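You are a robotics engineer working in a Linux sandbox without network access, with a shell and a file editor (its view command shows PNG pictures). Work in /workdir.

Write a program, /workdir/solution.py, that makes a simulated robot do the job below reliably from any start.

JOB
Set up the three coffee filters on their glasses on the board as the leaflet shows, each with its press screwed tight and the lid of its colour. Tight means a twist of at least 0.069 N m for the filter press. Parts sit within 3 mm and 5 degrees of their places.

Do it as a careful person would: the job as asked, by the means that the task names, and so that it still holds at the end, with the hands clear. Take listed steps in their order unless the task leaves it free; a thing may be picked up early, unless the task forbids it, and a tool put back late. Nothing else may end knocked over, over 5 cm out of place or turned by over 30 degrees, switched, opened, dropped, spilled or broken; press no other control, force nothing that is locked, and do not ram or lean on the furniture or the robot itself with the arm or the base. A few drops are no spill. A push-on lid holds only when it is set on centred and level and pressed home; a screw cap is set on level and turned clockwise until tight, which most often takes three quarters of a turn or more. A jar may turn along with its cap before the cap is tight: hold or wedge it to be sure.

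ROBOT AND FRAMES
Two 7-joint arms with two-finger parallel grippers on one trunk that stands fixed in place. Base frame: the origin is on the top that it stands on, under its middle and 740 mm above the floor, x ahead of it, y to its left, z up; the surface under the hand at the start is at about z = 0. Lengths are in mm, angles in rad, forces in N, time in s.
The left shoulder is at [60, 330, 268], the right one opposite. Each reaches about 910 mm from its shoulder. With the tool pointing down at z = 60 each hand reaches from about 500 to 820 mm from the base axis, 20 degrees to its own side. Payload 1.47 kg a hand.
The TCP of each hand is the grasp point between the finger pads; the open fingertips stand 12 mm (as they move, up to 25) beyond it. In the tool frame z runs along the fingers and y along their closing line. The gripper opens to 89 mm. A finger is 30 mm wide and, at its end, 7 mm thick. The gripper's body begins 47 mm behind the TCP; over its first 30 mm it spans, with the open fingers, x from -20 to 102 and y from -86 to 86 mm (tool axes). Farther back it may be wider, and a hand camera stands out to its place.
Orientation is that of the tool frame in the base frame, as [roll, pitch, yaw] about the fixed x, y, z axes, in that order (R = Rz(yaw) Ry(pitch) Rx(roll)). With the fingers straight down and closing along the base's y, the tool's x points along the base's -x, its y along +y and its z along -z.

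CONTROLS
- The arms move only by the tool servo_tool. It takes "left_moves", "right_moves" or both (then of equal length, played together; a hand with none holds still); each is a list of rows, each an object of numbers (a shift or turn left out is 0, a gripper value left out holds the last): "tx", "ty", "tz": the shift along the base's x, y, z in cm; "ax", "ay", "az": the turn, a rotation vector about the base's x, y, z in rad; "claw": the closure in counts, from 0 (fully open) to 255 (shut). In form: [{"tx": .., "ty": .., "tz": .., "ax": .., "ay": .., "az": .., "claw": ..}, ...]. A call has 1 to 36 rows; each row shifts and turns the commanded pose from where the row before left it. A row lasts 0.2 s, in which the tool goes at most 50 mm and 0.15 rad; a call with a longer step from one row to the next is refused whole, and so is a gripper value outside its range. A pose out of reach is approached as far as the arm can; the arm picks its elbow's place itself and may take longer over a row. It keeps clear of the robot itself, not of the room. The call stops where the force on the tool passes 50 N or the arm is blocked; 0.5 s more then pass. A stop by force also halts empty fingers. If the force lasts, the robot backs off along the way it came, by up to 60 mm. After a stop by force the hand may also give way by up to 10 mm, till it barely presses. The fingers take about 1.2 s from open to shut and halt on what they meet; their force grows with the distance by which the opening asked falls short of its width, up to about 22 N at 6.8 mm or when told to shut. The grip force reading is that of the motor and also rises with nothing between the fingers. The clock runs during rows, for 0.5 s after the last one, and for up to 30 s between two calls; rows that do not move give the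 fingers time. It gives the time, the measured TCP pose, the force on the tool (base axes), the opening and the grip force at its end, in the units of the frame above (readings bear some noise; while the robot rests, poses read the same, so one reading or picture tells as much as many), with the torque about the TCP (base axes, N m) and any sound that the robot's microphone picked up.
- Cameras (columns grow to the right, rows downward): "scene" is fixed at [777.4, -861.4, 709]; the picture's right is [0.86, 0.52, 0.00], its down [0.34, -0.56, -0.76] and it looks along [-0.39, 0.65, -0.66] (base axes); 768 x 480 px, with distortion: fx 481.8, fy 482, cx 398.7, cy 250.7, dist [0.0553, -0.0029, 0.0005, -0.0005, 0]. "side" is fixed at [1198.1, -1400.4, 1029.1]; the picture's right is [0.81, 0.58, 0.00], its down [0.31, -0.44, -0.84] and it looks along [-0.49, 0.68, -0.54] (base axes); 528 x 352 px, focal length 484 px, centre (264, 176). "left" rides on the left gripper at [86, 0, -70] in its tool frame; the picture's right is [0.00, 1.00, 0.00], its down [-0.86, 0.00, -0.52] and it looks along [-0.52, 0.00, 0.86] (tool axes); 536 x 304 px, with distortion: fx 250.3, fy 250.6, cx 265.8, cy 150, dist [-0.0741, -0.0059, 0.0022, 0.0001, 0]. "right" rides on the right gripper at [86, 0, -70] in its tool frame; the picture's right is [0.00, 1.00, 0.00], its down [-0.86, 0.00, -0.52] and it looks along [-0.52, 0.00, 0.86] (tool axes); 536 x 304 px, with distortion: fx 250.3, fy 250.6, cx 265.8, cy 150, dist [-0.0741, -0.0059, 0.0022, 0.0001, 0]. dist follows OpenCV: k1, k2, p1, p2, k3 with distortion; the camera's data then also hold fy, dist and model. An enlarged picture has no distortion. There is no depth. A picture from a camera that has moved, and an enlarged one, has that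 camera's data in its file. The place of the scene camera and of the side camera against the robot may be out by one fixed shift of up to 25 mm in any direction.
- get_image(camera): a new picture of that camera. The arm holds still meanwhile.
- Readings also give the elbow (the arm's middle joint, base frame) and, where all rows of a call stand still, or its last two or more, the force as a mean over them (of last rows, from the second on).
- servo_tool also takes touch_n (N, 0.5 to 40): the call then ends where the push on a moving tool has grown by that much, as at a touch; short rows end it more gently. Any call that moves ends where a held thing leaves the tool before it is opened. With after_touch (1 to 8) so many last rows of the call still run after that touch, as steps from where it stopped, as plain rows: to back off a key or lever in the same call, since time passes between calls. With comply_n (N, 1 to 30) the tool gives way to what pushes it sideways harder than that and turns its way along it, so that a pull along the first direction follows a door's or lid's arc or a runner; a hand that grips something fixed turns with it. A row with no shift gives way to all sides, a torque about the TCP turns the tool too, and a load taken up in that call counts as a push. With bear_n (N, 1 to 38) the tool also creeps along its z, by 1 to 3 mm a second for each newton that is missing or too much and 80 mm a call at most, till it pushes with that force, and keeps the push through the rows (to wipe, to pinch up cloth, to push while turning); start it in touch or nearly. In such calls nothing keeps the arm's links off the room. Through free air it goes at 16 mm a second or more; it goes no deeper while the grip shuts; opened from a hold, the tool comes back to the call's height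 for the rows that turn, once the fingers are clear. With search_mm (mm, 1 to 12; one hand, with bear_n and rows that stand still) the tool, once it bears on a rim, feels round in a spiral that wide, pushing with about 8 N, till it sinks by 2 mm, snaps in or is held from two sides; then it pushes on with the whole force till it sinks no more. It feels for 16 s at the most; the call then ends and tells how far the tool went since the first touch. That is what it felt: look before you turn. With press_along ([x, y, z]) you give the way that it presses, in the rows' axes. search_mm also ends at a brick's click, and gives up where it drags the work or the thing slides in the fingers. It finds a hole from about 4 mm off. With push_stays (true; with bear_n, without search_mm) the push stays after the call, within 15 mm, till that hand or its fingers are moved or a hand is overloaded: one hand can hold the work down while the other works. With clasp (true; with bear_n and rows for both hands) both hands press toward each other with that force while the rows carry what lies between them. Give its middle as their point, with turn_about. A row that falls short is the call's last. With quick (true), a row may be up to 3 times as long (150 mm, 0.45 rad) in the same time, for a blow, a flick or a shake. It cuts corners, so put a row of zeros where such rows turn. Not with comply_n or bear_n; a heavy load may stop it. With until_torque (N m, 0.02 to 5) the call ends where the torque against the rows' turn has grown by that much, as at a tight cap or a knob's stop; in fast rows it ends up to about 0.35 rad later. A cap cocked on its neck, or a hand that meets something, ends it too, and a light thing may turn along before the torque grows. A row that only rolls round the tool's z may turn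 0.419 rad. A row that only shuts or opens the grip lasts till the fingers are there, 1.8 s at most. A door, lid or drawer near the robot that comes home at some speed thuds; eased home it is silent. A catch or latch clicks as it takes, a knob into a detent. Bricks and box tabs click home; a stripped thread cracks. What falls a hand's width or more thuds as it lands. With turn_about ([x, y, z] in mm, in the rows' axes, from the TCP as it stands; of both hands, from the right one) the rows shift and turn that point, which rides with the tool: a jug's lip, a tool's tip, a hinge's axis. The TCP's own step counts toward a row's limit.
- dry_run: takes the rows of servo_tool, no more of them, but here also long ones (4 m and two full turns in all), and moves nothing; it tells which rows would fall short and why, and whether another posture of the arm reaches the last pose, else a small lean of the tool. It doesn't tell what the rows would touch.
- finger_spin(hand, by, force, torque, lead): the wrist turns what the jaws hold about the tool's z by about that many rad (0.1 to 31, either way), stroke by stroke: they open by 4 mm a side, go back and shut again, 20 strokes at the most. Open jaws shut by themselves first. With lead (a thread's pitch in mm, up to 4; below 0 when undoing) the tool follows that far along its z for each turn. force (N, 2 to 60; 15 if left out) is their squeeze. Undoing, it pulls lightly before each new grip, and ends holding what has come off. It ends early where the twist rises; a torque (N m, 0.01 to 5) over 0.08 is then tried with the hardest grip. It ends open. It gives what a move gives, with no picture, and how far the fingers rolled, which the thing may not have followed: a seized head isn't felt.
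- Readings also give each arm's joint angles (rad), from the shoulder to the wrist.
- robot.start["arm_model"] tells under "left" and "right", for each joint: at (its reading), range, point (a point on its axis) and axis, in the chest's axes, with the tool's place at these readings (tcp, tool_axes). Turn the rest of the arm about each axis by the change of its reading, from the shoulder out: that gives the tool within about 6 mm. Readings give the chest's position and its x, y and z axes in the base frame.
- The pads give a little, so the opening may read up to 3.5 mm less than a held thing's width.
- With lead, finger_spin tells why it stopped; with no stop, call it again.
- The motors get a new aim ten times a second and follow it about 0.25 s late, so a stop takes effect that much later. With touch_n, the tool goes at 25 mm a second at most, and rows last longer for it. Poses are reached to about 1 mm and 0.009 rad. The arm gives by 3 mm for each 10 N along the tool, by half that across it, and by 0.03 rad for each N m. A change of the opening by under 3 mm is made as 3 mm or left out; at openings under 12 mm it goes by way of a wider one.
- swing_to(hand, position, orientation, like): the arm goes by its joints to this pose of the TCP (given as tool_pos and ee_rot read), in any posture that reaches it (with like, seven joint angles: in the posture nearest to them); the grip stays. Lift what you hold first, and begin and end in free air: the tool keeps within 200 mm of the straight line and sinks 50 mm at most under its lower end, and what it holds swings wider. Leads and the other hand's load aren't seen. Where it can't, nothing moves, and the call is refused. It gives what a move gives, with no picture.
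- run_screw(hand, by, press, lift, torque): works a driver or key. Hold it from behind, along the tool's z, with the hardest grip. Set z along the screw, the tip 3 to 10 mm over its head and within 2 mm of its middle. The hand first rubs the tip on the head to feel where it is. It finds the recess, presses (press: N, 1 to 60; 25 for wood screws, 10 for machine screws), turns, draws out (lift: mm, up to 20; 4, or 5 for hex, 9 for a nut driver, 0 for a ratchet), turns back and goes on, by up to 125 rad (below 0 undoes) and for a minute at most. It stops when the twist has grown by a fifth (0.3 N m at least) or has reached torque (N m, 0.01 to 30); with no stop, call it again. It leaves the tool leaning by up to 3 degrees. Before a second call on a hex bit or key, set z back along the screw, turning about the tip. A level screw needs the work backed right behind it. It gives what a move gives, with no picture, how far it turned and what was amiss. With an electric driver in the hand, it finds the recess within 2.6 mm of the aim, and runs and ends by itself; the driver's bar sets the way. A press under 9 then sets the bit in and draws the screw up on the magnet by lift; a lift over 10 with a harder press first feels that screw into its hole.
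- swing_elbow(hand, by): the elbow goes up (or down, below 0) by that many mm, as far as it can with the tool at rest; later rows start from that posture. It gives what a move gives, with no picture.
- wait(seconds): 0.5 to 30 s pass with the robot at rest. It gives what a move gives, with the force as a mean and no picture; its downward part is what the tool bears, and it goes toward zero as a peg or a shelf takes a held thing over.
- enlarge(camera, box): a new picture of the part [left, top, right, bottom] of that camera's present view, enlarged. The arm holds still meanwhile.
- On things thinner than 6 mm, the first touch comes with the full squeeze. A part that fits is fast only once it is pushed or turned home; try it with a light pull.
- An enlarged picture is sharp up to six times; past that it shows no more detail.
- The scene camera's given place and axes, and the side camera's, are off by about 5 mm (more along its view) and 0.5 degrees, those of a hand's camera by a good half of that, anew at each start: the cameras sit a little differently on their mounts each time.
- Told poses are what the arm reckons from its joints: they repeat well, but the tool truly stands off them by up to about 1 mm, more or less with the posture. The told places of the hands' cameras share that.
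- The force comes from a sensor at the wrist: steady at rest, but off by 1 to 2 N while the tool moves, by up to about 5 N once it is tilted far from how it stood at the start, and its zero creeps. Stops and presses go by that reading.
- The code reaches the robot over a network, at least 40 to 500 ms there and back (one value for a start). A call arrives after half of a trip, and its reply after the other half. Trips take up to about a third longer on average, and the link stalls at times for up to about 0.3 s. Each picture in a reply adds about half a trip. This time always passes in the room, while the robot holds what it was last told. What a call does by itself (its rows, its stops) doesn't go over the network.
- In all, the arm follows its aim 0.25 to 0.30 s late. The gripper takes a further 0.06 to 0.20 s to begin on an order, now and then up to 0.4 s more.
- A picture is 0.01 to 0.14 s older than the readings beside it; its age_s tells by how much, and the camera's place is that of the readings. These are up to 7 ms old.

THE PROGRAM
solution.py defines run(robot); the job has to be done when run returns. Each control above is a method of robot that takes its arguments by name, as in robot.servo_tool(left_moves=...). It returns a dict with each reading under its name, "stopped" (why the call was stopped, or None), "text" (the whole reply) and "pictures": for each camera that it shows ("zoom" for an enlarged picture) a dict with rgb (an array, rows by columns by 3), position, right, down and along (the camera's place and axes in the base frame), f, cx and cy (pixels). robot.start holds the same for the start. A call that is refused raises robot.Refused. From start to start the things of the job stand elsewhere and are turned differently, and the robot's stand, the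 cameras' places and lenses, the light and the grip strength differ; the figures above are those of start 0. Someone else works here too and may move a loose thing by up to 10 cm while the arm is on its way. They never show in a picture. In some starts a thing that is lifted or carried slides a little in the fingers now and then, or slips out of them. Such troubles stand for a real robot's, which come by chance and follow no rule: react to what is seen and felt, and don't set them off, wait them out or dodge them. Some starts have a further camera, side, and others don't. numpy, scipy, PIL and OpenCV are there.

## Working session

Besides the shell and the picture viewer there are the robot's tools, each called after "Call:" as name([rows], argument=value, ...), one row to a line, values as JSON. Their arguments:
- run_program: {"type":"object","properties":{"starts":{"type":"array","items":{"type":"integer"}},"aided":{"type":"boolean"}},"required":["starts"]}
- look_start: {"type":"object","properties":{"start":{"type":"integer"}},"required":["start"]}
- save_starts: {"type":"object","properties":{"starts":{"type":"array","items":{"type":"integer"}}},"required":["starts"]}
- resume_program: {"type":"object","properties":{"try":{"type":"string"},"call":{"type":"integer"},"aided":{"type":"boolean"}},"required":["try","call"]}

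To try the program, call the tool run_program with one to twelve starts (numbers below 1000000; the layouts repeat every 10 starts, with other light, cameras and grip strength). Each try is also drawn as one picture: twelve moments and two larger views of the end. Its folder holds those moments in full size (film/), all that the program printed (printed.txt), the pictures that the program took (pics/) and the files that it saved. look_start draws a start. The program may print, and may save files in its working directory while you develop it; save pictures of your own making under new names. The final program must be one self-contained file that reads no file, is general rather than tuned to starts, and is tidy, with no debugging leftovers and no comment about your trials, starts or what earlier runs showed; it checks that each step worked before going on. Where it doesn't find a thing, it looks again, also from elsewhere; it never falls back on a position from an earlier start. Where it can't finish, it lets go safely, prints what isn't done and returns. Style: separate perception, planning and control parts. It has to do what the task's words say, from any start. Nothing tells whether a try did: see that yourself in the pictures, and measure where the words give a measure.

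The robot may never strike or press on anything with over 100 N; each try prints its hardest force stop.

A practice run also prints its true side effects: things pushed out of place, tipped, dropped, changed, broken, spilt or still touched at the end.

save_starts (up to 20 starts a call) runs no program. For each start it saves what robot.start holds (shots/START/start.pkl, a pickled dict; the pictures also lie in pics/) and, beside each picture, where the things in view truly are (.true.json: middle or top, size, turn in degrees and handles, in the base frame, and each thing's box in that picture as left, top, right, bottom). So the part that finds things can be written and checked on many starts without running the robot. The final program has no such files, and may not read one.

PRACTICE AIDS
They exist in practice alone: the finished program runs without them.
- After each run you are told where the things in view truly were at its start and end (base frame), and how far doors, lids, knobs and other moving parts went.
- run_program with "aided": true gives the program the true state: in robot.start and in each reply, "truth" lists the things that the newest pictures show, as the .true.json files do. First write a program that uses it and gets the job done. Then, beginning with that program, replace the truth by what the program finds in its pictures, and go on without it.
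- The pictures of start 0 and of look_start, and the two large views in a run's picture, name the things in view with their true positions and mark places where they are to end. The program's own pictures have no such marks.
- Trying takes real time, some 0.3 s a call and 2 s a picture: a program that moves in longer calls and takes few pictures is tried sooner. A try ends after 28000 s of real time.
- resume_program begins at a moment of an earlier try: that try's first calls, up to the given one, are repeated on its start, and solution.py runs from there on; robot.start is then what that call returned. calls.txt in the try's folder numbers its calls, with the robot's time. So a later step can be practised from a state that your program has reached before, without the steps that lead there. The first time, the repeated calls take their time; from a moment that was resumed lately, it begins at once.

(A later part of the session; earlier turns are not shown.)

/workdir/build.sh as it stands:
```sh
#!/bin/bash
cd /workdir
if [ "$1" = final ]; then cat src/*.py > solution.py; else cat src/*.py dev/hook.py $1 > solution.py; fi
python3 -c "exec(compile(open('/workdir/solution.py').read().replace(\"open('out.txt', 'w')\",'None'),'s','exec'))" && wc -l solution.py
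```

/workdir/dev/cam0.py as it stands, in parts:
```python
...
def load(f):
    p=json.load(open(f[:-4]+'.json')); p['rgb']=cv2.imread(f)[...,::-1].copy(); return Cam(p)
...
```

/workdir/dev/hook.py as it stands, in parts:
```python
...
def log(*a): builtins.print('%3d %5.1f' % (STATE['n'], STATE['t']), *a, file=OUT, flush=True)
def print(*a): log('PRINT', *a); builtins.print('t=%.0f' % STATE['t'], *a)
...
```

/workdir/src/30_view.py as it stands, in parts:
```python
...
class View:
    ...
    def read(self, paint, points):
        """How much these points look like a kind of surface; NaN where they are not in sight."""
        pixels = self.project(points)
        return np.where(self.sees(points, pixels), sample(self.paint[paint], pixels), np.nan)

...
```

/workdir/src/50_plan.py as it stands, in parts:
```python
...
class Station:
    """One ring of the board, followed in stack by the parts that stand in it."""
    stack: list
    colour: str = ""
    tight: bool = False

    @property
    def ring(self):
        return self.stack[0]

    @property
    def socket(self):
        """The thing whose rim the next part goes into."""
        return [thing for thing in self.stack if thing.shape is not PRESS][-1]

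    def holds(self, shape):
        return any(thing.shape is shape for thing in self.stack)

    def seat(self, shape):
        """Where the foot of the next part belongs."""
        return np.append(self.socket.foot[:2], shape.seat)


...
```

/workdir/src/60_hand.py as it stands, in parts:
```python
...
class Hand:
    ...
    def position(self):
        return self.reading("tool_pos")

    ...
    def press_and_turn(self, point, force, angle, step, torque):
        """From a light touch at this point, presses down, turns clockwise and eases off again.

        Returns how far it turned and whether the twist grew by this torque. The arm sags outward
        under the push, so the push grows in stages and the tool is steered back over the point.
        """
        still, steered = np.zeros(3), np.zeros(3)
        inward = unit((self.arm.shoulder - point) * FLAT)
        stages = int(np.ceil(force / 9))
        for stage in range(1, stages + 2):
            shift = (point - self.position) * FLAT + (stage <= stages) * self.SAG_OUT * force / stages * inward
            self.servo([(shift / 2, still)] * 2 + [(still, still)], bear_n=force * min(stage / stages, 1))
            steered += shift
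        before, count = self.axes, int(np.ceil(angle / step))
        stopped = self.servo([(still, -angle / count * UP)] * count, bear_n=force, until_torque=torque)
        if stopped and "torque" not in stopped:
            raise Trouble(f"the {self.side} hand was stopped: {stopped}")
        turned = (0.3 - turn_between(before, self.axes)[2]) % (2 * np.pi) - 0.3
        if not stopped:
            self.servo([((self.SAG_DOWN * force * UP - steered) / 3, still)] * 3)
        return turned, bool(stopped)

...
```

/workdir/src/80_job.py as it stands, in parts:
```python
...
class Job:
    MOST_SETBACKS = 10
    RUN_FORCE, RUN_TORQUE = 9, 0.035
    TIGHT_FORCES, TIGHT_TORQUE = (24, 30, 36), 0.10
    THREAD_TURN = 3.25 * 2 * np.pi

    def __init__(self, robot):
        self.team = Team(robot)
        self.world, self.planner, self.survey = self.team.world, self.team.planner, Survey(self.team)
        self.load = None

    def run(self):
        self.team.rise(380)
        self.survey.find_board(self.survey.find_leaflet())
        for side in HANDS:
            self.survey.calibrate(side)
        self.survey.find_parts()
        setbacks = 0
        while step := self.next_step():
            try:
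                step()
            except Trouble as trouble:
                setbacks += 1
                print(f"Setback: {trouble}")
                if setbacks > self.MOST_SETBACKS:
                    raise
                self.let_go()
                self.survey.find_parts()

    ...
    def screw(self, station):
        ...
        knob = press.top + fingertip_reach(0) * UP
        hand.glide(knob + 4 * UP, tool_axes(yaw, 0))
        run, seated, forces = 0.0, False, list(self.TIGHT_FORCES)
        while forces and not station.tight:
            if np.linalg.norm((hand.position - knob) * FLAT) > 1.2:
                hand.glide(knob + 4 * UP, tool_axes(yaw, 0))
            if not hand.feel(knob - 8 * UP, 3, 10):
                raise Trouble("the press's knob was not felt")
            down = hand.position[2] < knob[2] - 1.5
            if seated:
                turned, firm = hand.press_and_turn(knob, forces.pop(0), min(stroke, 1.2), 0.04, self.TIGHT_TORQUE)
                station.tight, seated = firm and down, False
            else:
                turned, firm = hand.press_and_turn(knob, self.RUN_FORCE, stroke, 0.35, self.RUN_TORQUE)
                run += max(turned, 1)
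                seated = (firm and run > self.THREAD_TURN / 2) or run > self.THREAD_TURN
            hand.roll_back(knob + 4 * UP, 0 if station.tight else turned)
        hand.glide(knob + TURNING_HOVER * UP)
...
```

```bash
cd /workdir && awk '/>> screw/{c++} c==0' runs/021_start3/out.txt | grep -E "fit|took|touch|PRINT|REFUSED" | cut -c1-170 | tail -62; awk '/>> screw/{c++} c==1' runs/021_start3/out.txt | head -50 | cut -c1-200
```

```text
 57  87.1    r servo {'touch_n': 3} [547.8   9.3  88.8] F [-0.3 -0.1  0.8] Tz -0.01 gap 52.2 stopped in row 11 (right hand): the force on the tool changed by as much as w
 60  89.9 fit  glass moved [0.5 0.  0. ] tilt 0.0 match 0.43 err [ 2.7  0.2 -0.5] tilt 0
 66  97.1 fit  glass moved [-2.7  0.1  0. ] tilt 0.0 match 0.39 err [ 1.3  0.1 -0.5] tilt 0
 68 100.6    r servo {'touch_n': 5} [711.9 -57.6  68.1] F [-0.7  0.   0.3] Tz -0.03 gap 70.3  
 69 100.6 fit  glass moved [-0.1  0.3  0. ] tilt 0.0 match 0.39 err [ 1.2  0.4 -0.5] tilt 0
 71 102.4 fit  glass moved [0.4 0.1 0. ] tilt 0.0 match 0.40 err [ 1.7  0.6 -0.5] tilt 0
 71 102.4 fit HELD glass moved [-0.3 -0.7 -1.6] tilt 0.1 match 0.52 err [ 1.3 -0.2 -2.1] tilt 0
 73 105.4 took glass right tilt 15 merit 21
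 76 108.7 fit HELD glass moved [ 0.3 -0.3 -0.1] tilt 0.2 match 0.53 err [ 1.7  0.1 -2.6] tilt 0
 77 108.7 fit  gold ring moved [ 0.4 -1.1  0. ] tilt 0.0 match 0.56 
 80 115.9    r servo {'touch_n': 3} [457.6  23.3  88.2] F [-0.8  0.   0.6] Tz -0.03 gap 52.9 stopped in row 9 (right hand): the force on the tool changed by as much as wa
 83 119.1 fit  glass moved [1.4 0.6 0. ] tilt 0.0 match 0.54 err [ 2.1  0.7 -0.5] tilt 0
 89 125.7 fit  glass moved [-0.2 -1.4  0. ] tilt 0.0 match 0.48 err [ 1.8  0.6 -0.5] tilt 0
 91 129.3    r servo {'touch_n': 5} [ 607.3 -101.3   65.4] F [-0.7  0.3  0.4] Tz 0.00 gap 69.9  
 92 129.3 fit  glass moved [ 0.2 -0.2  0. ] tilt 0.0 match 0.45 err [ 2.   0.4 -0.5] tilt 0
 94 131.6 fit  glass moved [0.4 0.1 0. ] tilt 0.0 match 0.43 err [ 1.4  0.6 -0.5] tilt 0
 94 131.6 fit HELD glass moved [-0.2 -0.7 -1.4] tilt 0.4 match 0.54 err [ 1.3 -0.4 -1.9] tilt 0
 96 134.5 took glass right tilt 0 merit 22
 99 137.7 fit HELD glass moved [ 1.1 -0.3 -0.1] tilt 0.1 match 0.55 err [ 2.4  0.7 -2.1] tilt 0
100 137.7 fit  gold ring moved [-0.2 -0.7  0. ] tilt 0.0 match 0.58 
103 144.4    r servo {'touch_n': 3} [360.3  34.2  85.8] F [-0.8 -0.6  0.9] Tz 0.00 gap 52.2 stopped in row 9 (right hand): the force on the tool changed by as much as was
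106 147.6 fit  glass moved [1.6 0.1 0. ] tilt 0.0 match 0.51 err [ 2.3  1.3 -0.5] tilt 0
113 155.9 fit  red cup moved [-0.2  1.1  0. ] tilt 0.0 match 0.71 err [0.8 1.1 0. ] tilt 0
115 159.5    r servo {'touch_n': 5} [ 219.8 -130.8   47.5] F [-1.   0.   0.3] Tz 0.00 gap 64.0  
116 159.5 fit  red cup moved [-0.6  0.1  0. ] tilt 0.0 match 0.64 err [0.2 1.2 0. ] tilt 0
118 161.8 fit  red cup moved [1.2 0.9 0. ] tilt 0.0 match 0.63 err [1.5 1.1 0. ] tilt 0
118 161.8 fit HELD cup moved [ 1.7 -1.3 -1.1] tilt 0.9 match 0.73 err [ 2.8  0.1 -1.1] tilt 0
120 164.8 took red cup right tilt 0 merit 20
123 169.3 fit HELD cup moved [ 0.4  1.5 -0.1] tilt 0.8 match 0.72 err [ 0.4 -0.4 -1.5] tilt 0
124 169.3 fit  glass moved [-1.4  0.2  0. ] tilt 0.0 match 0.54 err [ 1.2  0.5 -0.5] tilt 0
127 175.4    r servo {'touch_n': 3} [548.5  14.3 136.6] F [-1.2 -0.3  1. ] Tz -0.01 gap 48.5 stopped in row 9 (right hand): the force on the tool changed by as much as wa
130 178.0 fit  red cup moved [-0.8 -0.1  0. ] tilt 0.0 match 0.69 err [1.5 0.3 0. ] tilt 0
137 188.4 fit  gold cup moved [-4.   0.4  0. ] tilt 0.0 match 0.72 err [-1.   0.4  0. ] tilt 0
139 191.8    l servo {'touch_n': 5} [ 96.5 -75.2  46.9] F [-0.1  0.4  0.4] Tz -0.01 gap 64.8  
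140 191.8 fit  gold cup moved [ 0.4 -0.1  0. ] tilt 0.0 match 0.61 err [-0.6  0.4  0. ] tilt 0
142 194.1 fit  gold cup moved [0.2 0.4 0. ] tilt 0.0 match 0.58 err [-0.4 -0.2  0. ] tilt 0
142 194.1 fit HELD cup moved [-1.4  0.6 -1.3] tilt 0.3 match 0.70 err [-1.7  0.2 -1.3] tilt 0
144 197.1 took gold cup left tilt 0 merit 20
146 199.8 fit HELD cup moved [0.1 0.2 0.3] tilt 0.2 match 0.73 err [-2.8  0.8 -0.9] tilt 0
147 199.8 fit  glass moved [-1.9 -0.9  0. ] tilt 0.0 match 0.50 err [ 0.2 -0.2 -0.5] tilt 0
150 206.7    l servo {'touch_n': 3} [455.4  25.  137. ] F [-0.2  0.   0.4] Tz 0.00 gap 48.1 stopped in row 8 (left hand): the force on the tool changed by as much as was 
153 209.6 fit  gold cup moved [-0.6  0.2  0. ] tilt 0.0 match 0.73 err [-1.4  0.   0. ] tilt 0
160 218.8 fit  blue cup moved [ 0.4 -2.1  0. ] tilt 0.0 match 0.76 err [-1.6 -0.1  0. ] tilt 0
162 222.1    l servo {'touch_n': 5} [ 344.7 -146.2   47.1] F [-0.2  0.3  0.3] Tz 0.00 gap 65.1  
163 222.1 fit  blue cup moved [-0.5  0.2  0. ] tilt 0.0 match 0.75 err [-2.1  0.1  0. ] tilt 0
165 224.5 fit  blue cup moved [ 0.1 -0.1  0. ] tilt 0.0 match 0.72 err [-2.  0.  0.] tilt 0
165 224.5 fit HELD cup moved [-0.1  0.  -0.1] tilt 0.1 match 0.72 err [-2.1  0.  -0.1] tilt 0
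167 227.5 took blue cup left tilt 0 merit 22
169 229.2 fit HELD cup moved [ 0.1 -0.7 -0.2] tilt 0.4 match 0.69 err [-2.1 -2.3 -1.2] tilt 0
170 229.2 fit  glass moved [-1.9 -2.2  0. ] tilt 0.0 match 0.52 err [ 0.4 -0.9 -0.5] tilt 0
173 235.7    l servo {'touch_n': 3} [360.8  33.2 136. ] F [-0.3  0.   0.6] Tz 0.00 gap 48.5 stopped in row 9 (left hand): the force on the tool changed by as much as was 
176 238.6 fit  blue cup moved [ 0.6 -0.4  0. ] tilt 0.0 match 0.74 err [-1.1 -1.3  0. ] tilt 0
183 246.6 fit  press moved [ 0.6 -2.2  0. ] tilt 0.0 match 0.47 err [-0.4 -0.2  0. ] tilt 0
185 249.3    l servo {'touch_n': 5} [237.3 -26.3  60.4] F [0.3 0.1 0.3] Tz 0.00 gap 36.3  
186 249.3 fit  press moved [ 0.1 -0.1  0. ] tilt 0.0 match 0.48 err [-0.4 -0.4  0. ] tilt 0
188 251.2 fit  press moved [-1.   0.4  0. ] tilt 0.0 match 0.49 err [-1.4  0.1  0. ] tilt 0
188 251.2 fit HELD press moved [-1.2  0.2 -2.7] tilt 0.2 match 0.53 err [-2.5  0.2 -2.7] tilt 0
190 254.2 took press left tilt 0 merit 22
193 257.4 fit HELD press moved [ 0.7 -0.6  0.9] tilt 0.8 match 0.53 err [-2.3  1.7 -0.8] tilt 0
194 257.4 fit  red cup moved [-2.5  0.3  0. ] tilt 0.0 match 0.71 err [-1.   0.6  0. ] tilt 0
197 265.2    l servo {'touch_n': 3} [547.9  13.9 175.2] F [-0.2  0.4  0.8] Tz 0.00 gap 18.9 stopped in row 19 (left hand): the force on the tool changed by as much as was
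200 267.8 fit  press moved [ 0.8 -0.2  0. ] tilt 0.0 match 0.36 err [-1.3  0.4  0. ] tilt 0
200 267.8 >> screw cpu 26
201 270.2    l servo  [547.2  14.1 233.1] F [-0.2  0.  -0.1] Tz -0.01 gap 0.0  
202 273.0    l swing  [546.9  14.5 224.6] F [ 0.3  0.2 -0.2] Tz -0.01 gap 0.0  
203 273.0 fit  red cup moved [ 1.2 -2.8  0. ] tilt 0.0 match 0.72 err [-0.8 -2.1  0. ] tilt 0
204 274.6    l servo  [546.5  12.1 188.4] F [ 0.2 -0.1  0.5] Tz 0.00 gap 0.0  
205 276.2    l servo {'touch_n': 3} [547.4  11.5 186.6] F [-0.1  0.1  0.9] Tz 0.00 gap 0.0 stopped in row 5 (left hand): the force on the tool changed by as much as was asked; the commanded pose now l
206 277.4    l servo {'bear_n': 9.0} [547.   11.8 186.5] F [ 0.2 -0.1  7.4] Tz 0.00 gap 0.0  
207 278.7    l servo {'bear_n': 9} [547.2  11.9 186.5] F [ 0.2 -0.2  9.1] Tz 0.00 gap 0.0  
208 283.8    l servo {'bear_n': 9, 'until_torque': 0.035} [547.8  12.3 185.3] F [1.6 0.4 7.9] Tz 0.01 gap 0.0  
209 285.0    l servo  [546.5  11.7 185.4] F [0.3 0.1 0.1] Tz 0.00 gap 0.0  
210 285.9    l servo  [547.8  11.8 188. ] F [0.4 0.4 0.6] Tz 0.00 gap 0.0  
211 289.0    l servo  [547.1  12.5 188. ] F [-0.1  0.4 -0.2] Tz -0.01 gap 0.0  
212 290.4    l servo {'touch_n': 3} [547.1  12.  186.3] F [0.  0.2 0.8] Tz 0.00 gap 0.0 stopped in row 3 (left hand): the force on the tool changed by as much as was asked; the commanded pose now li 
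213 291.6    l servo {'bear_n': 9.0} [547.9  11.6 185.8] F [-0.9  0.9  8.8] Tz 0.00 gap 0.0  
214 292.9    l servo {'bear_n': 9} [547.   12.  186.1] F [0.5 0.  7.9] Tz 0.00 gap 0.0  
215 298.4    l servo {'bear_n': 9, 'until_torque': 0.035} [548.   11.7 184.3] F [1.4 0.6 9.4] Tz 0.01 gap 0.0  
216 299.7    l servo  [547.   11.5 184.6] F [0.  0.3 0.6] Tz 0.00 gap 0.0  
217 300.6    l servo  [547.4  11.5 188.5] F [0.1 0.1 0.3] Tz 0.00 gap 0.0  
218 303.6    l servo  [547.6  11.7 188.3] F [0.3 0.3 0. ] Tz 0.00 gap 0.0  
219 305.2    l servo {'touch_n': 3} [547.7  11.2 185.5] F [-0.1  0.6  0.7] Tz 0.00 gap 0.0 stopped in row 4 (left hand): the force on the tool changed by as much as was asked; the commanded pose now l
220 306.5    l servo {'bear_n': 9.0} [547.5  12.  185.4] F [-0.4 -0.4  8. ] Tz 0.01 gap 0.0  
221 307.8    l servo {'bear_n': 9} [547.5  12.  185.3] F [-0.3 -0.1  9.1] Tz 0.00 gap 0.0  
222 312.5    l servo {'bear_n': 9, 'until_torque': 0.035} [547.4  12.5 184.2] F [ 1.6 -0.2  7.6] Tz 0.01 gap 0.0  
223 313.7    l servo  [547.2  12.1 184.1] F [0. 0. 0.] Tz 0.00 gap 0.0  
224 314.6    l servo  [547.2  11.9 188.7] F [0.2 0.1 0.4] Tz 0.00 gap 0.0  
225 317.8    l servo  [548.1  11.4 188.5] F [0.1 0.1 0. ] Tz 0.00 gap 0.0  
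226 319.4    l servo {'touch_n': 3} [547.9  11.6 184.8] F [-0.1  0.1  0.8] Tz 0.01 gap 0.0 stopped in row 5 (left hand): the force on the tool changed by as much as was asked; the commanded pose now l
227 320.6    l servo {'bear_n': 9.0} [547.4  12.1 184.8] F [ 0.2 -0.2  7.7] Tz 0.00 gap 0.0  
228 321.9    l servo {'bear_n': 9} [547.1  11.9 184.7] F [0.7 0.3 8.5] Tz 0.00 gap 0.0  
229 327.1    l servo {'bear_n': 9, 'until_torque': 0.035} [547.4  11.6 183.4] F [2.2 0.1 7.5] Tz 0.01 gap 0.0  
230 328.4    l servo  [547.1  11.8 183.2] F [-0.1 -0.1  0.7] Tz 0.00 gap 0.0  
231 329.3    l servo  [547.6  12.  188.7] F [0.2 0.  0.3] Tz -0.01 gap 0.0  
232 332.4    l servo  [548.1  12.  188.5] F [ 0.  -0.1 -0.2] Tz -0.01 gap 0.0  
233 334.3    l servo {'touch_n': 3} [548.3  11.4 184.3] F [0.2 0.  0.6] Tz 0.00 gap 0.0 stopped in row 6 (left hand): the force on the tool changed by as much as was asked; the commanded pose now li 
234 335.6    l servo {'bear_n': 9.0} [547.3  11.9 184.2] F [ 0.2 -0.1  8.8] Tz 0.00 gap 0.0  
235 336.8    l servo {'bear_n': 9} [546.9  11.8 184.2] F [ 1.5 -0.2  8.5] Tz 0.00 gap 0.0  
236 337.9    l servo {'bear_n': 9, 'until_torque': 0.035} [546.8  12.3 184.2] F [0.5 0.6 1.1] Tz 0.01 gap 0.0 stopped in row 3 (left hand): the torque grew by the amount asked; the commanded pose is n
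237 338.8    l servo  [547.2  11.6 188.2] F [ 0.5 -0.3  0.1] Tz 0.01 gap 0.0  
238 339.7    l servo  [547.3  10.7 187.9] F [ 0.1  0.2 -0.1] Tz 0.00 gap 0.0  
239 341.4    l servo {'touch_n': 3} [547.9  10.8 184. ] F [-0.1  0.6  0.9] Tz 0.01 gap 0.0 stopped in row 5 (left hand): the force on the tool changed by as much as was asked; the commanded pose now l
240 342.7    l servo {'bear_n': 8.0} [546.8  11.5 184.3] F [ 0.7 -0.6  7.3] Tz 0.01 gap 0.0  
241 344.0    l servo {'bear_n': 16.0} [547.2  11.5 184.2] F [-1.  -0.1 15.1] Tz 0.01 gap 0.0  
242 345.2    l servo {'bear_n': 24.0} [547.2  11.5 184.1] F [-1.5  0.1 22.3] Tz 0.02 gap 0.0  
243 346.5    l servo {'bear_n': 24} [547.3  11.5 184.1] F [-1.6  0.1 23.4] Tz 0.01 gap 0.0  
244 348.6    l servo {'bear_n': 24, 'until_torque': 0.1} [547.5  12.1 184.2] F [ 0.3 -0.1  0.4] Tz 0.00 gap 0.0 stopped in row 4 (left hand): the torque grew by the amount asked; the commanded pose is
245 349.5    l servo  [548.4  12.1 188.4] F [-0.1  0.1  0. ] Tz 0.00 gap 0.0  
246 350.4    l servo  [548.4  11.9 188.3] F [0.4 0.2 0.2] Tz 0.00 gap 0.0  
247 351.3    l servo  [549.   12.1 188.4] F [0.2 0.2 0. ] Tz 0.00 gap 0.0  
248 353.0    l servo {'touch_n': 3} [547.7  11.5 184.2] F [0.  0.3 1. ] Tz 0.01 gap 0.0 stopped in row 5 (left hand): the force on the tool changed by as much as was asked; the commanded pose now li 
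249 354.3    l servo {'bear_n': 9.0} [547.4  11.7 184.1] F [ 0.3 -0.6  8.9] Tz 0.00 gap 0.0  
```

```bash
cd /workdir && ls runs/021_start3 runs/016_start3 | head -30; du -sh runs; python3 - <<'E'
import pickle
L,F=pickle.load(open('runs/021_start3/log.pkl','rb'))
for i in (202,208,215,222,229,236,244,252,260,268,276,284,292,300,330):
    r=L[i-1][3]
    print(i,L[i-1][1],[t for t in r.get('truth',[]) if 'press' in t['name'] and t['centre'][2]>100], r['left_ee_rot'] if 'left_ee_rot' in r else '')
print(L[243][3]['text'])
E
awk '/>> screw/{c++} c==1' runs/021_start3/out.txt | grep until_torque | cut -c1-170
```

```text
runs/016_start3:
calls.txt
film
film.png
log.pkl
out.txt
pics
printed.txt
solution.py

runs/021_start3:
calls.txt
film
film.png
log.pkl
out.txt
pics
printed.txt
solution.py
189M	runs
202 swing_to [{'name': 'filter press', 'centre': [548.0, 14.0, 137.0], 'size': [40.0, 40.0, 46.0], 'yaw': 144.0, 'tilt': 0, 'foot_top_z': [114.0, 160.0]}] [3.14, -0.003, 1.061]
208 servo_tool [{'name': 'filter press', 'centre': [547.0, 13.0, 136.0], 'size': [40.0, 40.0, 46.0], 'yaw': -119.0, 'tilt': 1, 'foot_top_z': [113.0, 159.0]}] [3.14, 0.009, 2.743]
215 servo_tool [{'name': 'filter press', 'centre': [547.0, 13.0, 136.0], 'size': [40.0, 40.0, 46.0], 'yaw': -22.0, 'tilt': 1, 'foot_top_z': [112.0, 159.0]}] [3.14, 0.009, 2.74]
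222 servo_tool [{'name': 'filter press', 'centre': [546.0, 13.0, 135.0], 'size': [40.0, 40.0, 46.0], 'yaw': 75.0, 'tilt': 1, 'foot_top_z': [112.0, 158.0]}] [3.138, 0.008, 2.74]
229 servo_tool [{'name': 'filter press', 'centre': [546.0, 13.0, 134.0], 'size': [40.0, 40.0, 46.0], 'yaw': 171.0, 'tilt': 1, 'foot_top_z': [111.0, 158.0]}] [-3.14, 0.009, 2.73]
236 servo_tool [{'name': 'filter press', 'centre': [548.0, 14.0, 134.0], 'size': [40.0, 40.0, 46.0], 'yaw': 154.0, 'tilt': 0, 'foot_top_z': [111.0, 157.0]}] [3.138, 0.002, 0.815]
244 servo_tool [{'name': 'filter press', 'centre': [549.0, 14.0, 134.0], 'size': [40.0, 40.0, 46.0], 'yaw': 146.0, 'tilt': 0, 'foot_top_z': [111.0, 157.0]}] [3.112, 0.0, 0.913]
252 servo_tool [{'name': 'filter press', 'centre': [549.0, 14.0, 134.0], 'size': [40.0, 40.0, 46.0], 'yaw': 139.0, 'tilt': 0, 'foot_top_z': [111.0, 157.0]}] [3.135, 0.0, 0.995]
260 servo_tool [{'name': 'filter press', 'centre': [550.0, 14.0, 134.0], 'size': [40.0, 40.0, 46.0], 'yaw': 139.0, 'tilt': 0, 'foot_top_z': [111.0, 157.0]}] [3.115, -0.002, 1.056]
268 servo_tool [{'name': 'filter press', 'centre': [549.0, 14.0, 134.0], 'size': [40.0, 40.0, 46.0], 'yaw': 132.0, 'tilt': 0, 'foot_top_z': [111.0, 157.0]}] [3.101, -0.003, 0.935]
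276 servo_tool [{'name': 'filter press', 'centre': [550.0, 15.0, 134.0], 'size': [40.0, 40.0, 46.0], 'yaw': 130.0, 'tilt': 0, 'foot_top_z': [111.0, 157.0]}] [3.07, -0.003, 1.035]
284 get_image [{'name': 'filter press', 'centre': [550.0, 15.0, 134.0], 'size': [40.0, 40.0, 46.0], 'yaw': 130.0, 'tilt': 0, 'foot_top_z': [111.0, 157.0]}] 
292 swing_to [{'name': 'filter press', 'centre': [550.0, 15.0, 134.0], 'size': [40.0, 40.0, 46.0], 'yaw': 130.0, 'tilt': 0, 'foot_top_z': [111.0, 157.0]}] [3.138, -0.541, 0.004]
300 servo_tool [{'name': 'filter press', 'centre': [550.0, 15.0, 134.0], 'size': [40.0, 40.0, 46.0], 'yaw': 123.0, 'tilt': 0, 'foot_top_z': [111.0, 157.0]}] [3.134, 0.0, 1.011]
330 servo_tool [{'name': 'filter press', 'centre': [549.0, 15.0, 134.0], 'size': [40.0, 40.0, 46.0], 'yaw': 119.0, 'tilt': 0, 'foot_top_z': [111.0, 157.0]}] [3.121, -0.005, 1.051]
time_s: 348.6
left_tool_pos: [547.5, 12.1, 184.2]
left_ee_rot: [3.112, 0.0, 0.913]
left_ft_force: [0.3, -0.1, 0.4]
left_wrist_torque: [0.03, 0.04, 0.0]
left_finger_gap: 0.0
left_grip_force: 22.9
left_joint angles: [0.559, 0.387, 0.021, 1.667, -0.007, 1.058, 1.494]
left_elbow: [195.0, 244.1, 518.9]
right_tool_pos: [410.0, -330.0, 459.8]
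right_ee_rot: [-3.138, 0.0, 0.011]
right_ft_force: [-0.7, 0.1, -0.3]
right_wrist_torque: [-0.01, -0.11, 0.0]
right_finger_gap: 62.5
right_grip_force: 0.1
right_joint angles: [0.009, -0.332, -0.009, 1.702, 0.0, 1.773, -0.009]
right_elbow: [13.9, -331.1, 562.1]
left joints allow a turn about the tool's z of: [5.061, -1.745]
chest position: [-0.2, 0.1, 268.0]
chest axes: [[1.0, 0.0, 0.0], [0.0, 1.0, 0.0], [0.0, 0.0, 1.0]]
stopped in row 4 (left hand): the torque grew by the amount asked; the commanded pose is now the measured one
208 283.8    l servo {'bear_n': 9, 'until_torque': 0.035} [547.8  12.3 185.3] F [1.6 0.4 7.9] Tz 0.01 gap 0.0  
215 298.4    l servo {'bear_n': 9, 'until_torque': 0.035} [548.   11.7 184.3] F [1.4 0.6 9.4] Tz 0.01 gap 0.0  
222 312.5    l servo {'bear_n': 9, 'until_torque': 0.035} [547.4  12.5 184.2] F [ 1.6 -0.2  7.6] Tz 0.01 gap 0.0  
229 327.1    l servo {'bear_n': 9, 'until_torque': 0.035} [547.4  11.6 183.4] F [2.2 0.1 7.5] Tz 0.01 gap 0.0  
236 337.9    l servo {'bear_n': 9, 'until_torque': 0.035} [546.8  12.3 184.2] F [0.5 0.6 1.1] Tz 0.01 gap 0.0 stopped in row 3 (left hand): the torque grew by the amount 
244 348.6    l servo {'bear_n': 24, 'until_torque': 0.1} [547.5  12.1 184.2] F [ 0.3 -0.1  0.4] Tz 0.00 gap 0.0 stopped in row 4 (left hand): the torque grew by the amoun
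251 356.6    l servo {'bear_n': 9, 'until_torque': 0.035} [548.1  12.5 184.3] F [ 0.  -0.2  0.4] Tz -0.01 gap 0.0 stopped in row 2 (left hand): the torque grew by the amo
261 368.4    l servo {'bear_n': 30, 'until_torque': 0.1} [547.1  11.9 184.1] F [-0.6 -0.1  1.2] Tz 0.00 gap 0.0 stopped in row 2 (left hand): the torque grew by the amoun
267 375.2    l servo {'bear_n': 9, 'until_torque': 0.035} [548.1  12.1 184.3] F [-0.1  0.2  0.8] Tz 0.00 gap 0.0 stopped in row 2 (left hand): the torque grew by the amou
276 386.1    l servo {'bear_n': 36, 'until_torque': 0.1} [548.1  11.2 184.3] F [-0.2  0.2  1.7] Tz 0.00 gap 0.0 stopped in row 2 (left hand): the torque grew by the amoun
```

```bash
cd /workdir && cat runs/021_start3/printed.txt | head -5; grep -l -i "degrees" runs/*/printed.txt runs/*/calls.txt; python3 - <<'E'
import pickle
L,F=pickle.load(open('runs/021_start3/log.pkl','rb'))
for i in (202,229,236,244,252,261,268,276,330,1500):
    r=L[i-1][3]
    print(i,[(t['name'][-5:],t['centre'],t['yaw']) for t in r.get('truth',[]) if abs(t['centre'][0]-548)<10])
print(sorted(L[243][3].keys()))
E
python3 -c "
import pickle;L,F=pickle.load(open('/workdir/runs/021_start3/log.pkl','rb'));print(L[243][3]['truth'][:3])"
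```

```text
t=389 Setback: the press does not come tight
t=549 Setback: the press does not come tight
t=708 Setback: the press does not come tight
t=869 Setback: the press does not come tight
t=1027 Setback: the press does not come tight
202 [('r cup', [548.0, 14.0, 116.0], 82.0), ('glass', [548.0, 14.0, 58.0], -118.0), ('press', [548.0, 14.0, 137.0], 144.0)]
229 [('r cup', [546.0, 13.0, 116.0], 77.0), ('glass', [548.0, 14.0, 58.0], -121.0), ('press', [546.0, 13.0, 134.0], 171.0)]
236 [('r cup', [548.0, 14.0, 116.0], 75.0), ('glass', [548.0, 14.0, 58.0], -121.0), ('press', [548.0, 14.0, 134.0], 154.0)]
244 [('r cup', [549.0, 14.0, 116.0], 74.0), ('glass', [548.0, 14.0, 58.0], -122.0), ('press', [549.0, 14.0, 134.0], 146.0)]
252 [('r cup', [549.0, 14.0, 116.0], 69.0), ('glass', [548.0, 14.0, 58.0], -122.0), ('press', [549.0, 14.0, 134.0], 139.0)]
261 [('r cup', [548.0, 14.0, 116.0], 70.0), ('glass', [549.0, 14.0, 58.0], -122.0), ('press', [548.0, 14.0, 134.0], 138.0)]
268 [('r cup', [549.0, 14.0, 116.0], 64.0), ('glass', [549.0, 14.0, 58.0], -122.0), ('press', [549.0, 14.0, 134.0], 132.0)]
276 [('r cup', [550.0, 15.0, 116.0], 65.0), ('glass', [549.0, 14.0, 58.0], -122.0), ('press', [550.0, 15.0, 134.0], 130.0)]
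330 [('r cup', [549.0, 15.0, 116.0], 54.0), ('glass', [549.0, 15.0, 58.0], -122.0), ('press', [549.0, 15.0, 134.0], 119.0)]
1500 [('r cup', [551.0, 16.0, 116.0], -44.0), ('glass', [551.0, 16.0, 58.0], -143.0), ('press', [551.0, 16.0, 134.0], 19.0)]
['chest axes', 'chest position', "left joints allow a turn about the tool's z of", 'left_ee_rot', 'left_elbow', 'left_finger_gap', 'left_ft_force', 'left_grip_force', 'left_joint angles', 'left_tool_pos', 'left_wrist_torque', 'right_ee_rot', 'right_elbow', 'right_finger_gap', 'right_ft_force', 'right_grip_force', 'right_joint angles', 'right_tool_pos', 'right_wrist_torque', 'stopped', 'stopped in row 4 (left hand)', 'text', 'time_s', 'truth']
[{'name': 'serving board', 'centre': [454.0, 25.0, 14.0], 'size': [300.0, 100.0, 28.0], 'yaw': 174.0, 'tilt': 0, 'foot_top_z': [0.0, 28.0]}, {'name': 'small glass', 'centre': [361.0, 34.0, 58.0], 'size': [54.0, 54.0, 75.0], 'yaw': -102.0, 'tilt': 0, 'foot_top_z': [20.0, 95.0]}, {'name': 'red filter cup', 'centre': [549.0, 14.0, 116.0], 'size': [60.0, 60.0, 54.0], 'yaw': 74.0, 'tilt': 0, 'foot_top_z': [89.0, 143.0]}]
```

```bash
cd /workdir && python3 - <<'E'
p='src/80_job.py'; s=open(p).read()
s=s.replace("TIGHT_FORCES, TIGHT_TORQUE = (24, 30, 36), 0.10","TIGHT_FORCES, TIGHT_TORQUE = (27, 32, 36), 0.11")
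s=s.replace("MOST_SETBACKS = 10","MOST_SETBACKS = 4")
s=s.replace('''            down = hand.position[2] < knob[2] - 1.5
''','''            station.knob_height = max(station.knob_height, hand.position[2])
            down = hand.position[2] < station.knob_height - 1.2
''')
s=s.replace('''                step()
            except''','''                step()
                setbacks = 0
            except''')
open(p,'w').write(s)
p='src/50_plan.py'; s=open(p).read()
s=s.replace('''    tight: bool = False
''','''    tight: bool = False
    knob_height: float = 0.0    # where the hand first met the press's knob
''')
open(p,'w').write(s)
p='src/60_hand.py'; s=open(p).read()
s=s.replace("for stage in range(1, stages + 2):","for stage in range(1, stages + 1 + (stages > 1)):")
open(p,'w').write(s)
E
./build.sh; cat > dev/brief.sh <<'E'
#!/bin/bash
for d in "$@"; do echo "== $d"; grep -E "took|PRINT|REFUSED|Trace|Error|end cpu" $d/out.txt | cut -c1-150 | awk '/took/{printf "%s%s:%s/%s/%s ", $(NF-5), ($(NF-6)=="took"?"":"-" $(NF-6)), substr($(NF-4),1,1), $(NF-2), $NF; next} {print ""; print}' | grep -v '^$'; done
E
chmod +x dev/brief.sh
```

```text
1842 solution.py
```

Call:
run_program(starts=[3,0,1,2], aided=true)

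```text
start 3: the program ran to its end; ended at 708 s after 480 calls; force stops 0; side effects: none; picture: runs/022_start3/film.png
truly, at the start (base frame, mm): serving board middle [454.0, 25.0, 14.0], turned 174.0 degrees; small glass middle [606.0, -102.0, 38.0], turned 174.0 degrees; red filter cup middle [219.0, -132.0, 27.0], turned -170.0 degrees; red filter lid middle [763.0, 179.0, 21.0], turned 153.0 degrees; small glass middle [712.0, -56.0, 38.0], turned -165.0 degrees; gold filter cup middle [97.0, -76.0, 27.0], turned -175.0 degrees; gold filter lid middle [703.0, 47.0, 21.0], turned 157.0 degrees; small glass middle [857.0, -19.0, 38.0], turned -166.0 degrees; blue filter cup middle [346.0, -146.0, 27.0], turned -180.0 degrees; blue filter lid middle [833.0, 76.0, 21.0], turned -170.0 degrees; filter press middle [237.0, -26.0, 23.0], turned 168.0 degrees; filter press middle [245.0, 68.0, 23.0], turned -163.0 degrees; filter press middle [25.0, 133.0, 23.0], turned 173.0 degrees; leaflet middle [500.0, -335.0, 133.0], turned -180.0 degrees
truly, at the end (base frame, mm): serving board middle [454.0, 25.0, 14.0], turned 174.0 degrees; small glass middle [360.0, 34.0, 58.0], turned -107.0 degrees; red filter cup middle [550.0, 15.0, 116.0], turned 63.0 degrees; red filter lid middle [551.0, 15.0, 158.0], turned -171.0 degrees; small glass middle [455.0, 24.0, 58.0], turned -98.0 degrees; gold filter cup middle [456.0, 25.0, 116.0], turned 179.0 degrees; gold filter lid middle [457.0, 25.0, 158.0], turned 144.0 degrees; small glass middle [549.0, 14.0, 58.0], turned -124.0 degrees; blue filter cup middle [360.0, 34.0, 116.0], turned -142.0 degrees; blue filter lid middle [361.0, 34.0, 158.0], turned -111.0 degrees; filter press middle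 [550.0, 15.0, 134.0], turned 136.0 degrees; filter press middle [456.0, 25.0, 134.0], turned -134.0 degrees; filter press middle [360.0, 34.0, 134.0], turned 160.0 degrees; leaflet middle [500.0, -335.0, 133.0], turned -180.0 degrees
t=273 Setback: the press does not sit in its place
t=405 Setback: the press does not sit in its place

start 0: the program ran to its end; ended at 847 s after 539 calls; force stops 0; side effects: none; picture: runs/022_start0/film.png
truly, at the start (base frame, mm): serving board middle [343.0, -243.0, 14.0], turned -39.0 degrees; small glass middle [334.0, -62.0, 38.0], turned -46.0 degrees; red filter cup middle [615.0, -369.0, 27.0], turned -44.0 degrees; red filter lid middle [98.0, -123.0, 21.0], turned -18.0 degrees; small glass middle [193.0, 40.0, 38.0], turned -50.0 degrees; gold filter cup middle [725.0, -391.0, 27.0], turned -50.0 degrees; gold filter lid middle [194.0, -82.0, 21.0], turned -32.0 degrees; small glass middle [270.0, 103.0, 38.0], turned -34.0 degrees; blue filter cup middle [550.0, -270.0, 27.0], turned -38.0 degrees; blue filter lid middle [83.0, 114.0, 21.0], turned -40.0 degrees; filter press middle [441.0, -436.0, 23.0], turned -26.0 degrees; filter press middle [545.0, -510.0, 23.0], turned -36.0 degrees; filter press middle [628.0, -530.0, 23.0], turned -14.0 degrees; leaflet middle [588.0, -34.0, 133.0], turned -34.0 degrees
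truly, at the end (base frame, mm): serving board middle [343.0, -243.0, 14.0], turned -39.0 degrees; small glass middle [419.0, -302.0, 58.0], turned -14.0 degrees; red filter cup middle [270.0, -181.0, 116.0], turned 1.0 degrees; red filter lid middle [270.0, -181.0, 158.0], turned 29.0 degrees; small glass middle [344.0, -241.0, 58.0], turned -31.0 degrees; gold filter cup middle [344.0, -242.0, 116.0], turned -16.0 degrees; gold filter lid middle [345.0, -241.0, 158.0], turned -8.0 degrees; small glass middle [270.0, -182.0, 58.0], turned -14.0 degrees; blue filter cup middle [419.0, -302.0, 116.0], turned -106.0 degrees; blue filter lid middle [420.0, -302.0, 161.0], turned 116.0 degrees; filter press middle [270.0, -181.0, 134.0], turned -41.0 degrees; filter press middle [344.0, -242.0, 134.0], turned 5.0 degrees; filter press middle [419.0, -302.0, 134.0], turned 11.0 degrees; leaflet middle [588.0, -34.0, 133.0], turned -34.0 degrees
t=134 Setback: the glass is not where it was
t=464 Setback: the press does not sit in its place

start 1: the program ran to its end; ended at 181 s after 111 calls; force stops 0; side effects: none; picture: runs/022_start1/film.png
truly, at the start (base frame, mm): serving board middle [401.0, 47.0, 14.0], turned 173.0 degrees; small glass middle [556.0, -150.0, 38.0], turned -170.0 degrees; red filter cup middle [96.0, -85.0, 27.0], turned 176.0 degrees; red filter lid middle [626.0, -58.0, 21.0], turned 178.0 degrees; small glass middle [684.0, -164.0, 38.0], turned 147.0 degrees; gold filter cup middle [-24.0, -125.0, 27.0], turned 155.0 degrees; gold filter lid middle [647.0, 70.0, 21.0], turned 178.0 degrees; small glass middle [809.0, -166.0, 38.0], turned -179.0 degrees; blue filter cup middle [261.0, -132.0, 27.0], turned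 148.0 degrees; blue filter lid middle [769.0, 29.0, 21.0], turned -171.0 degrees; filter press middle [173.0, 74.0, 23.0], turned 157.0 degrees; filter press middle [113.0, -1.0, 23.0], turned -142.0 degrees; filter press middle [89.0, 69.0, 23.0], turned 174.0 degrees; leaflet middle [515.0, -332.0, 133.0], turned -178.0 degrees
truly, at the end (base frame, mm): serving board middle [401.0, 47.0, 14.0], turned 173.0 degrees; small glass middle [402.0, 46.0, 58.0], turned -146.0 degrees; red filter cup middle [96.0, -85.0, 27.0], turned 176.0 degrees; red filter lid middle [626.0, -58.0, 21.0], turned 178.0 degrees; small glass middle [495.0, 34.0, 58.0], turned -155.0 degrees; gold filter cup middle [-24.0, -125.0, 27.0], turned 155.0 degrees; gold filter lid middle [647.0, 70.0, 21.0], turned 178.0 degrees; small glass middle [790.0, -263.0, 38.0], turned 179.0 degrees; blue filter cup middle [261.0, -132.0, 27.0], turned 148.0 degrees; blue filter lid middle [769.0, 29.0, 21.0], turned -171.0 degrees; filter press middle [173.0, 74.0, 23.0], turned 157.0 degrees; filter press middle [113.0, -1.0, 23.0], turned -142.0 degrees; filter press middle [89.0, 69.0, 23.0], turned 174.0 degrees; leaflet middle [515.0, -332.0, 133.0], turned -178.0 degrees
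t=73 Setback: things on the table have moved
t=158 Setback: no glass can be reached
t=177 Setback: no glass can be reached
t=177 Stopped: servo_tool was refused: -29 is not a number from 0 to 255

start 2: the program ran to its end; ended at 212 s after 131 calls; force stops 0; side effects: none; picture: runs/022_start2/film.png
truly, at the start (base frame, mm): serving board middle [383.0, -20.0, 14.0], turned -180.0 degrees; small glass middle [604.0, -128.0, 38.0], turned 174.0 degrees; red filter cup middle [140.0, -189.0, 27.0], turned -151.0 degrees; red filter lid middle [661.0, 105.0, 21.0], turned -162.0 degrees; small glass middle [709.0, -105.0, 38.0], turned 174.0 degrees; gold filter cup middle [5.0, -155.0, 27.0], turned -147.0 degrees; gold filter lid middle [667.0, -1.0, 21.0], turned 152.0 degrees; small glass middle [798.0, -125.0, 38.0], turned -143.0 degrees; blue filter cup middle [129.0, -86.0, 27.0], turned 157.0 degrees; blue filter lid middle [815.0, 63.0, 21.0], turned 173.0 degrees; filter press middle [178.0, 2.0, 23.0], turned -151.0 degrees; filter press middle [146.0, 122.0, 23.0], turned 174.0 degrees; filter press middle [17.0, 117.0, 23.0], turned -166.0 degrees; leaflet middle [507.0, -324.0, 133.0], turned -165.0 degrees
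truly, at the end (base frame, mm): serving board middle [383.0, -20.0, 14.0], turned -180.0 degrees; small glass middle [288.0, -21.0, 58.0], turned -80.0 degrees; red filter cup middle [140.0, -189.0, 27.0], turned -151.0 degrees; red filter lid middle [661.0, 105.0, 21.0], turned -162.0 degrees; small glass middle [383.0, -20.0, 58.0], turned -138.0 degrees; gold filter cup middle [5.0, -155.0, 27.0], turned -147.0 degrees; gold filter lid middle [667.0, -1.0, 21.0], turned 152.0 degrees; small glass middle [478.0, -21.0, 58.0], turned -48.0 degrees; blue filter cup middle [129.0, -86.0, 27.0], turned 157.0 degrees; blue filter lid middle [815.0, 63.0, 21.0], turned 173.0 degrees; filter press middle [178.0, 2.0, 23.0], turned -151.0 degrees; filter press middle [146.0, 122.0, 23.0], turned 174.0 degrees; filter press middle [17.0, 117.0, 23.0], turned -166.0 degrees; leaflet middle [507.0, -324.0, 133.0], turned -165.0 degrees
t=142 Setback: things on the table have moved
t=207 Setback: the left hand did not arrive: out of reach
t=209 Stopped: the left hand did not arrive: out of reach
```

```bash
cd /workdir; dev/brief.sh runs/022_*; echo; grep -B22 "PRINT Setback: the left" runs/022_start2/out.txt | cut -c1-250; grep -B8 "Setback: the glass is not" runs/022_start0/out.txt | cut -c1-200; tail -22 runs/022_start0/out.txt | cut -c1-170
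```

```text
== runs/022_start0
glass:r/0/21 glass:r/0/21 
 85 134.3 PRINT Setback: the glass is not where it was
glass:l/0/22 cup-blue:r/0/21 cup-gold:r/0/21 cup-red:r/0/21 press:r/0/21 press:r/0/21 
300 463.9 PRINT Setback: the press does not sit in its place
press:r/0/21 lid-blue:r/0/21 lid-gold:r/0/21 lid-red:l/0/21 
539 846.9 end cpu 44
== runs/022_start1
 40  72.7 PRINT Setback: things on the table have moved
glass:r/0/22 glass:r/0/22 
 96 157.7 PRINT Setback: no glass can be reached
109 177.0 PRINT Setback: no glass can be reached
110 177.0 REFUSED servo_tool was refused: -29 is not a number from 0 to 255 {'right_moves': [{'claw': -29}]} [-0.11, 0.31, 0.0, 1.47, 0.54, 1.45, -1.7
110 177.0 PRINT Stopped: servo_tool was refused: -29 is not a number from 0 to 255
111 180.8 end cpu 24
== runs/022_start2
glass:r/15/21 glass:r/0/21 
 84 141.9 PRINT Setback: things on the table have moved
glass:r/0/21 
119 196.0 REFUSED swing_to was refused: it found no way there; nothing moved {'hand': 'left', 'position': [135.9999931724343, -189.99995359041176, 115
121 199.0 REFUSED swing_to was refused: it found no way there; nothing moved {'hand': 'left', 'position': [135.9999931724343, -189.99995359041176, 115
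123 200.9 REFUSED swing_to was refused: it found no way there; nothing moved {'hand': 'left', 'position': [135.9999931724343, -189.99995359041176, 115
125 202.5 REFUSED swing_to was refused: it found no way there; nothing moved {'hand': 'left', 'position': [135.9999931724343, -189.99995359041176, 115
127 204.1 REFUSED swing_to was refused: it found no way there; nothing moved {'hand': 'left', 'position': [135.9999931724343, -189.99995359041176, 115
128 206.6 PRINT Setback: the left hand did not arrive: out of reach
130 209.1 PRINT Stopped: the left hand did not arrive: out of reach
131 211.8 end cpu 20
== runs/022_start3
glass:r/42/21 glass:r/15/21 glass:r/0/22 cup-red:r/0/20 cup-gold:l/0/20 cup-blue:l/0/22 press:l/0/22 
201 272.9 PRINT Setback: the press does not sit in its place
press:l/0/21 
283 405.4 PRINT Setback: the press does not sit in its place
press:l/15/19 lid-red:l/15/21 lid-gold:l/0/21 lid-blue:l/30/21 
480 708.0 end cpu 41

109 180.7 fit HELD glass moved [ 2.2 -0.6  0.3] tilt 0.4 match 0.55 err [ 2.5 -0.4 -1.7] tilt 0
110 180.7 fit  gold ring moved [-0.1 -0.3  0. ] tilt 0.0 match 0.57 
111 183.1    r servo  [287.  -21.8 188. ] F [ 0.1  0.  -1.1] Tz 0.00 gap 51.9  
112 185.3    r servo  [287.4 -21.6  99. ] F [ 0.1  0.  -1.2] Tz 0.01 gap 51.9  
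113 187.9    r servo {'touch_n': 3} [287.5 -21.3  85.3] F [0.3 0.2 0.1] Tz 0.00 gap 51.9 stopped in row 9 (right hand): the force on the tool changed by as much as was asked; the commanded pose now l 
114 189.3    r servo  [287.5 -21.3  85.3] F [0.1 0.2 0.1] Tz 0.01 gap 67.1  
115 191.3    r servo  [287.  -21.5 187.9] F [ 0.1 -0.1 -0.3] Tz 0.01 gap 67.1  
116 191.3 fit  glass moved [0.2 0.1 0. ] tilt 0.0 match 0.52 err [ 1.6 -0.1 -0.5] tilt 0
116 191.3 >> transfer cpu 19
117 194.6    r swing  [ 323.8 -386.1  400.1] F [0.2 0.  0. ] Tz 0.01 gap 67.1  
117 194.6 >> take cpu 20
118 196.0    l servo  [329.9 329.8 479.8] F [-0.2  0.   0.1] Tz 0.00 gap 64.9  
119 196.0 REFUSED swing_to was refused: it found no way there; nothing moved {'hand': 'left', 'position': [135.9999931724343, -189.99995359041176, 115.82669506790285], 'like': [1.425380765838741, 0.31571702620069625, -1.7853460645077e-05, 1.975027134
120 199.0    l swing  [396.9  38.5 326.6] F [-0.1  0.2  0.1] Tz 0.01 gap 64.9  
121 199.0 REFUSED swing_to was refused: it found no way there; nothing moved {'hand': 'left', 'position': [135.9999931724343, -189.99995359041176, 115.82669506790285], 'like': [1.425380765838741, 0.31571702620069625, -1.7853460645077e-05, 1.975027134
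122 200.9    l swing  [ 299.8 -107.4  225.4] F [-0.2  0.3 -0.1] Tz 0.00 gap 64.9  
123 200.9 REFUSED swing_to was refused: it found no way there; nothing moved {'hand': 'left', 'position': [135.9999931724343, -189.99995359041176, 115.82669506790285], 'like': [1.425380765838741, 0.31571702620069625, -1.7853460645077e-05, 1.975027134
124 202.5    l swing  [ 223.8 -158.2  171.8] F [-0.1  0.   0.4] Tz 0.01 gap 64.9  
125 202.5 REFUSED swing_to was refused: it found no way there; nothing moved {'hand': 'left', 'position': [135.9999931724343, -189.99995359041176, 115.82669506790285], 'like': [1.425380765838741, 0.31571702620069625, -1.7853460645077e-05, 1.975027134
126 204.1    l swing  [ 181.3 -176.   143.9] F [-0.4 -0.2  0. ] Tz 0.00 gap 64.9  
127 204.1 REFUSED swing_to was refused: it found no way there; nothing moved {'hand': 'left', 'position': [135.9999931724343, -189.99995359041176, 115.82669506790285], 'like': [1.425380765838741, 0.31571702620069625, -1.7853460645077e-05, 1.975027134
128 206.6    l servo  [ 155.4 -184.5  127.5] F [ 0.2  0.1 -0.2] Tz 0.00 gap 64.9  
128 206.6 PRINT Setback: the left hand did not arrive: out of reach
 79 124.4 >> transfer cpu 15
 80 128.9    r swing  [ 204.1 -777.7  400.4] F [ 0.8  0.3 -0.1] Tz 0.01 gap 67.6  
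 80 128.9 >> take cpu 16
 81 130.3    l servo  [330.5 330.2 480.1] F [ 0.   0.1 -0.2] Tz 0.00 gap 69.9  
 82 132.4    l swing  [270.2 108.  135.8] F [-0.2  0.  -0.3] Tz -0.01 gap 69.9  
 83 132.4 chart glass 270,112 0.74/1.0 | blue lid 86,112 0.72/1.0
 84 134.3    l servo  [270.6 108.  100.4] F [-0.2  0.1 -0.1] Tz 0.00 gap 69.9  
 85 134.3 fit  glass moved [-2.8 12.8  0. ] tilt 0.0 match 0.03 err [72.2 30.8 -0.5] tilt 0
 85 134.3 PRINT Setback: the glass is not where it was
522 824.5    l servo  [  97.6 -120.9   72.2] F [ 0.   0.  -0.3] Tz -0.01 gap 32.7  
523 826.0    l servo {'touch_n': 5} [  97.2 -120.7   56.1] F [-0.1  0.  -0.3] Tz -0.01 gap 32.7  
524 826.0 fit  red lid moved [ 0.4 -0.2  0. ] tilt 0.0 match 0.69 err [ 0.2  1.3 -0.5] tilt 0
525 827.5    l servo  [  97.2 -120.7   56.3] F [-0.1 -0.2 -0.3] Tz -0.01 gap 32.7  
526 828.8    l servo  [  98.1 -121.7   56.5] F [-0.1 -0.1 -0.3] Tz -0.01 gap 15.6  
527 828.8 fit  red lid moved [-0.5  0.1  0. ] tilt 0.0 match 0.72 err [-0.3  1.4 -0.5] tilt 0
527 828.8 fit HELD lid moved [ 0.3  0.4 -1.9] tilt 1.2 match 0.77 err [ 0.3  2.1 -2.4] tilt 0
528 830.4    l servo  [  98.  -120.9   68.4] F [ 0.  -0.3 -0.7] Tz -0.02 gap 15.6  
529 832.1    l servo  [  98.2 -119.7  138.6] F [-0.1  0.  -0.7] Tz -0.02 gap 15.6  
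529 832.1 took red lid left tilt 0 merit 21
529 832.1 >> put cpu 43
530 833.7    l swing  [ 267.4 -141.6  262. ] F [-0.1 -0.1 -0.6] Tz -0.02 gap 15.6  ['the right upper arm leant on something, up to 10 N']
531 833.7 fit HELD lid moved [0.8 1.  0.5] tilt 0.8 match 0.77 err [-0.4  1.7 -1.3] tilt 0
532 833.7 fit  red cup moved [-1.4  4.1  0. ] tilt 0.0 match 0.69 err [-0.   2.1  0. ] tilt 0
533 835.9    l servo  [ 269.3 -178.3  262.2] F [ 0.1 -0.2 -0.4] Tz -0.02 gap 15.6  
534 838.4    l servo  [ 269.8 -179.2  204.9] F [ 0.1 -0.1 -0.6] Tz -0.02 gap 15.6  
535 841.0    l servo {'touch_n': 3} [ 269.8 -179.3  193.4] F [ 0.3 -0.2  0.4] Tz -0.02 gap 15.6 stopped in row 9 (left hand): the force on the tool changed by as much as 
536 842.3    l servo  [ 269.7 -179.3  193.3] F [ 0.1 -0.1 -0.2] Tz -0.02 gap 29.6  
537 843.8    l servo  [ 269.7 -179.2  262.7] F [ 0.1  0.  -0.4] Tz -0.02 gap 29.6  
538 843.8 fit  red lid moved [-0.1  0.6  0. ] tilt 0.0 match 0.73 err [-0.1  1.6 -0.5] tilt 0
539 846.9    l swing  [380.3 186.6 330.3] F [ 0.   0.  -0.4] Tz -0.02 gap 29.6  
539 846.9 end cpu 44
```

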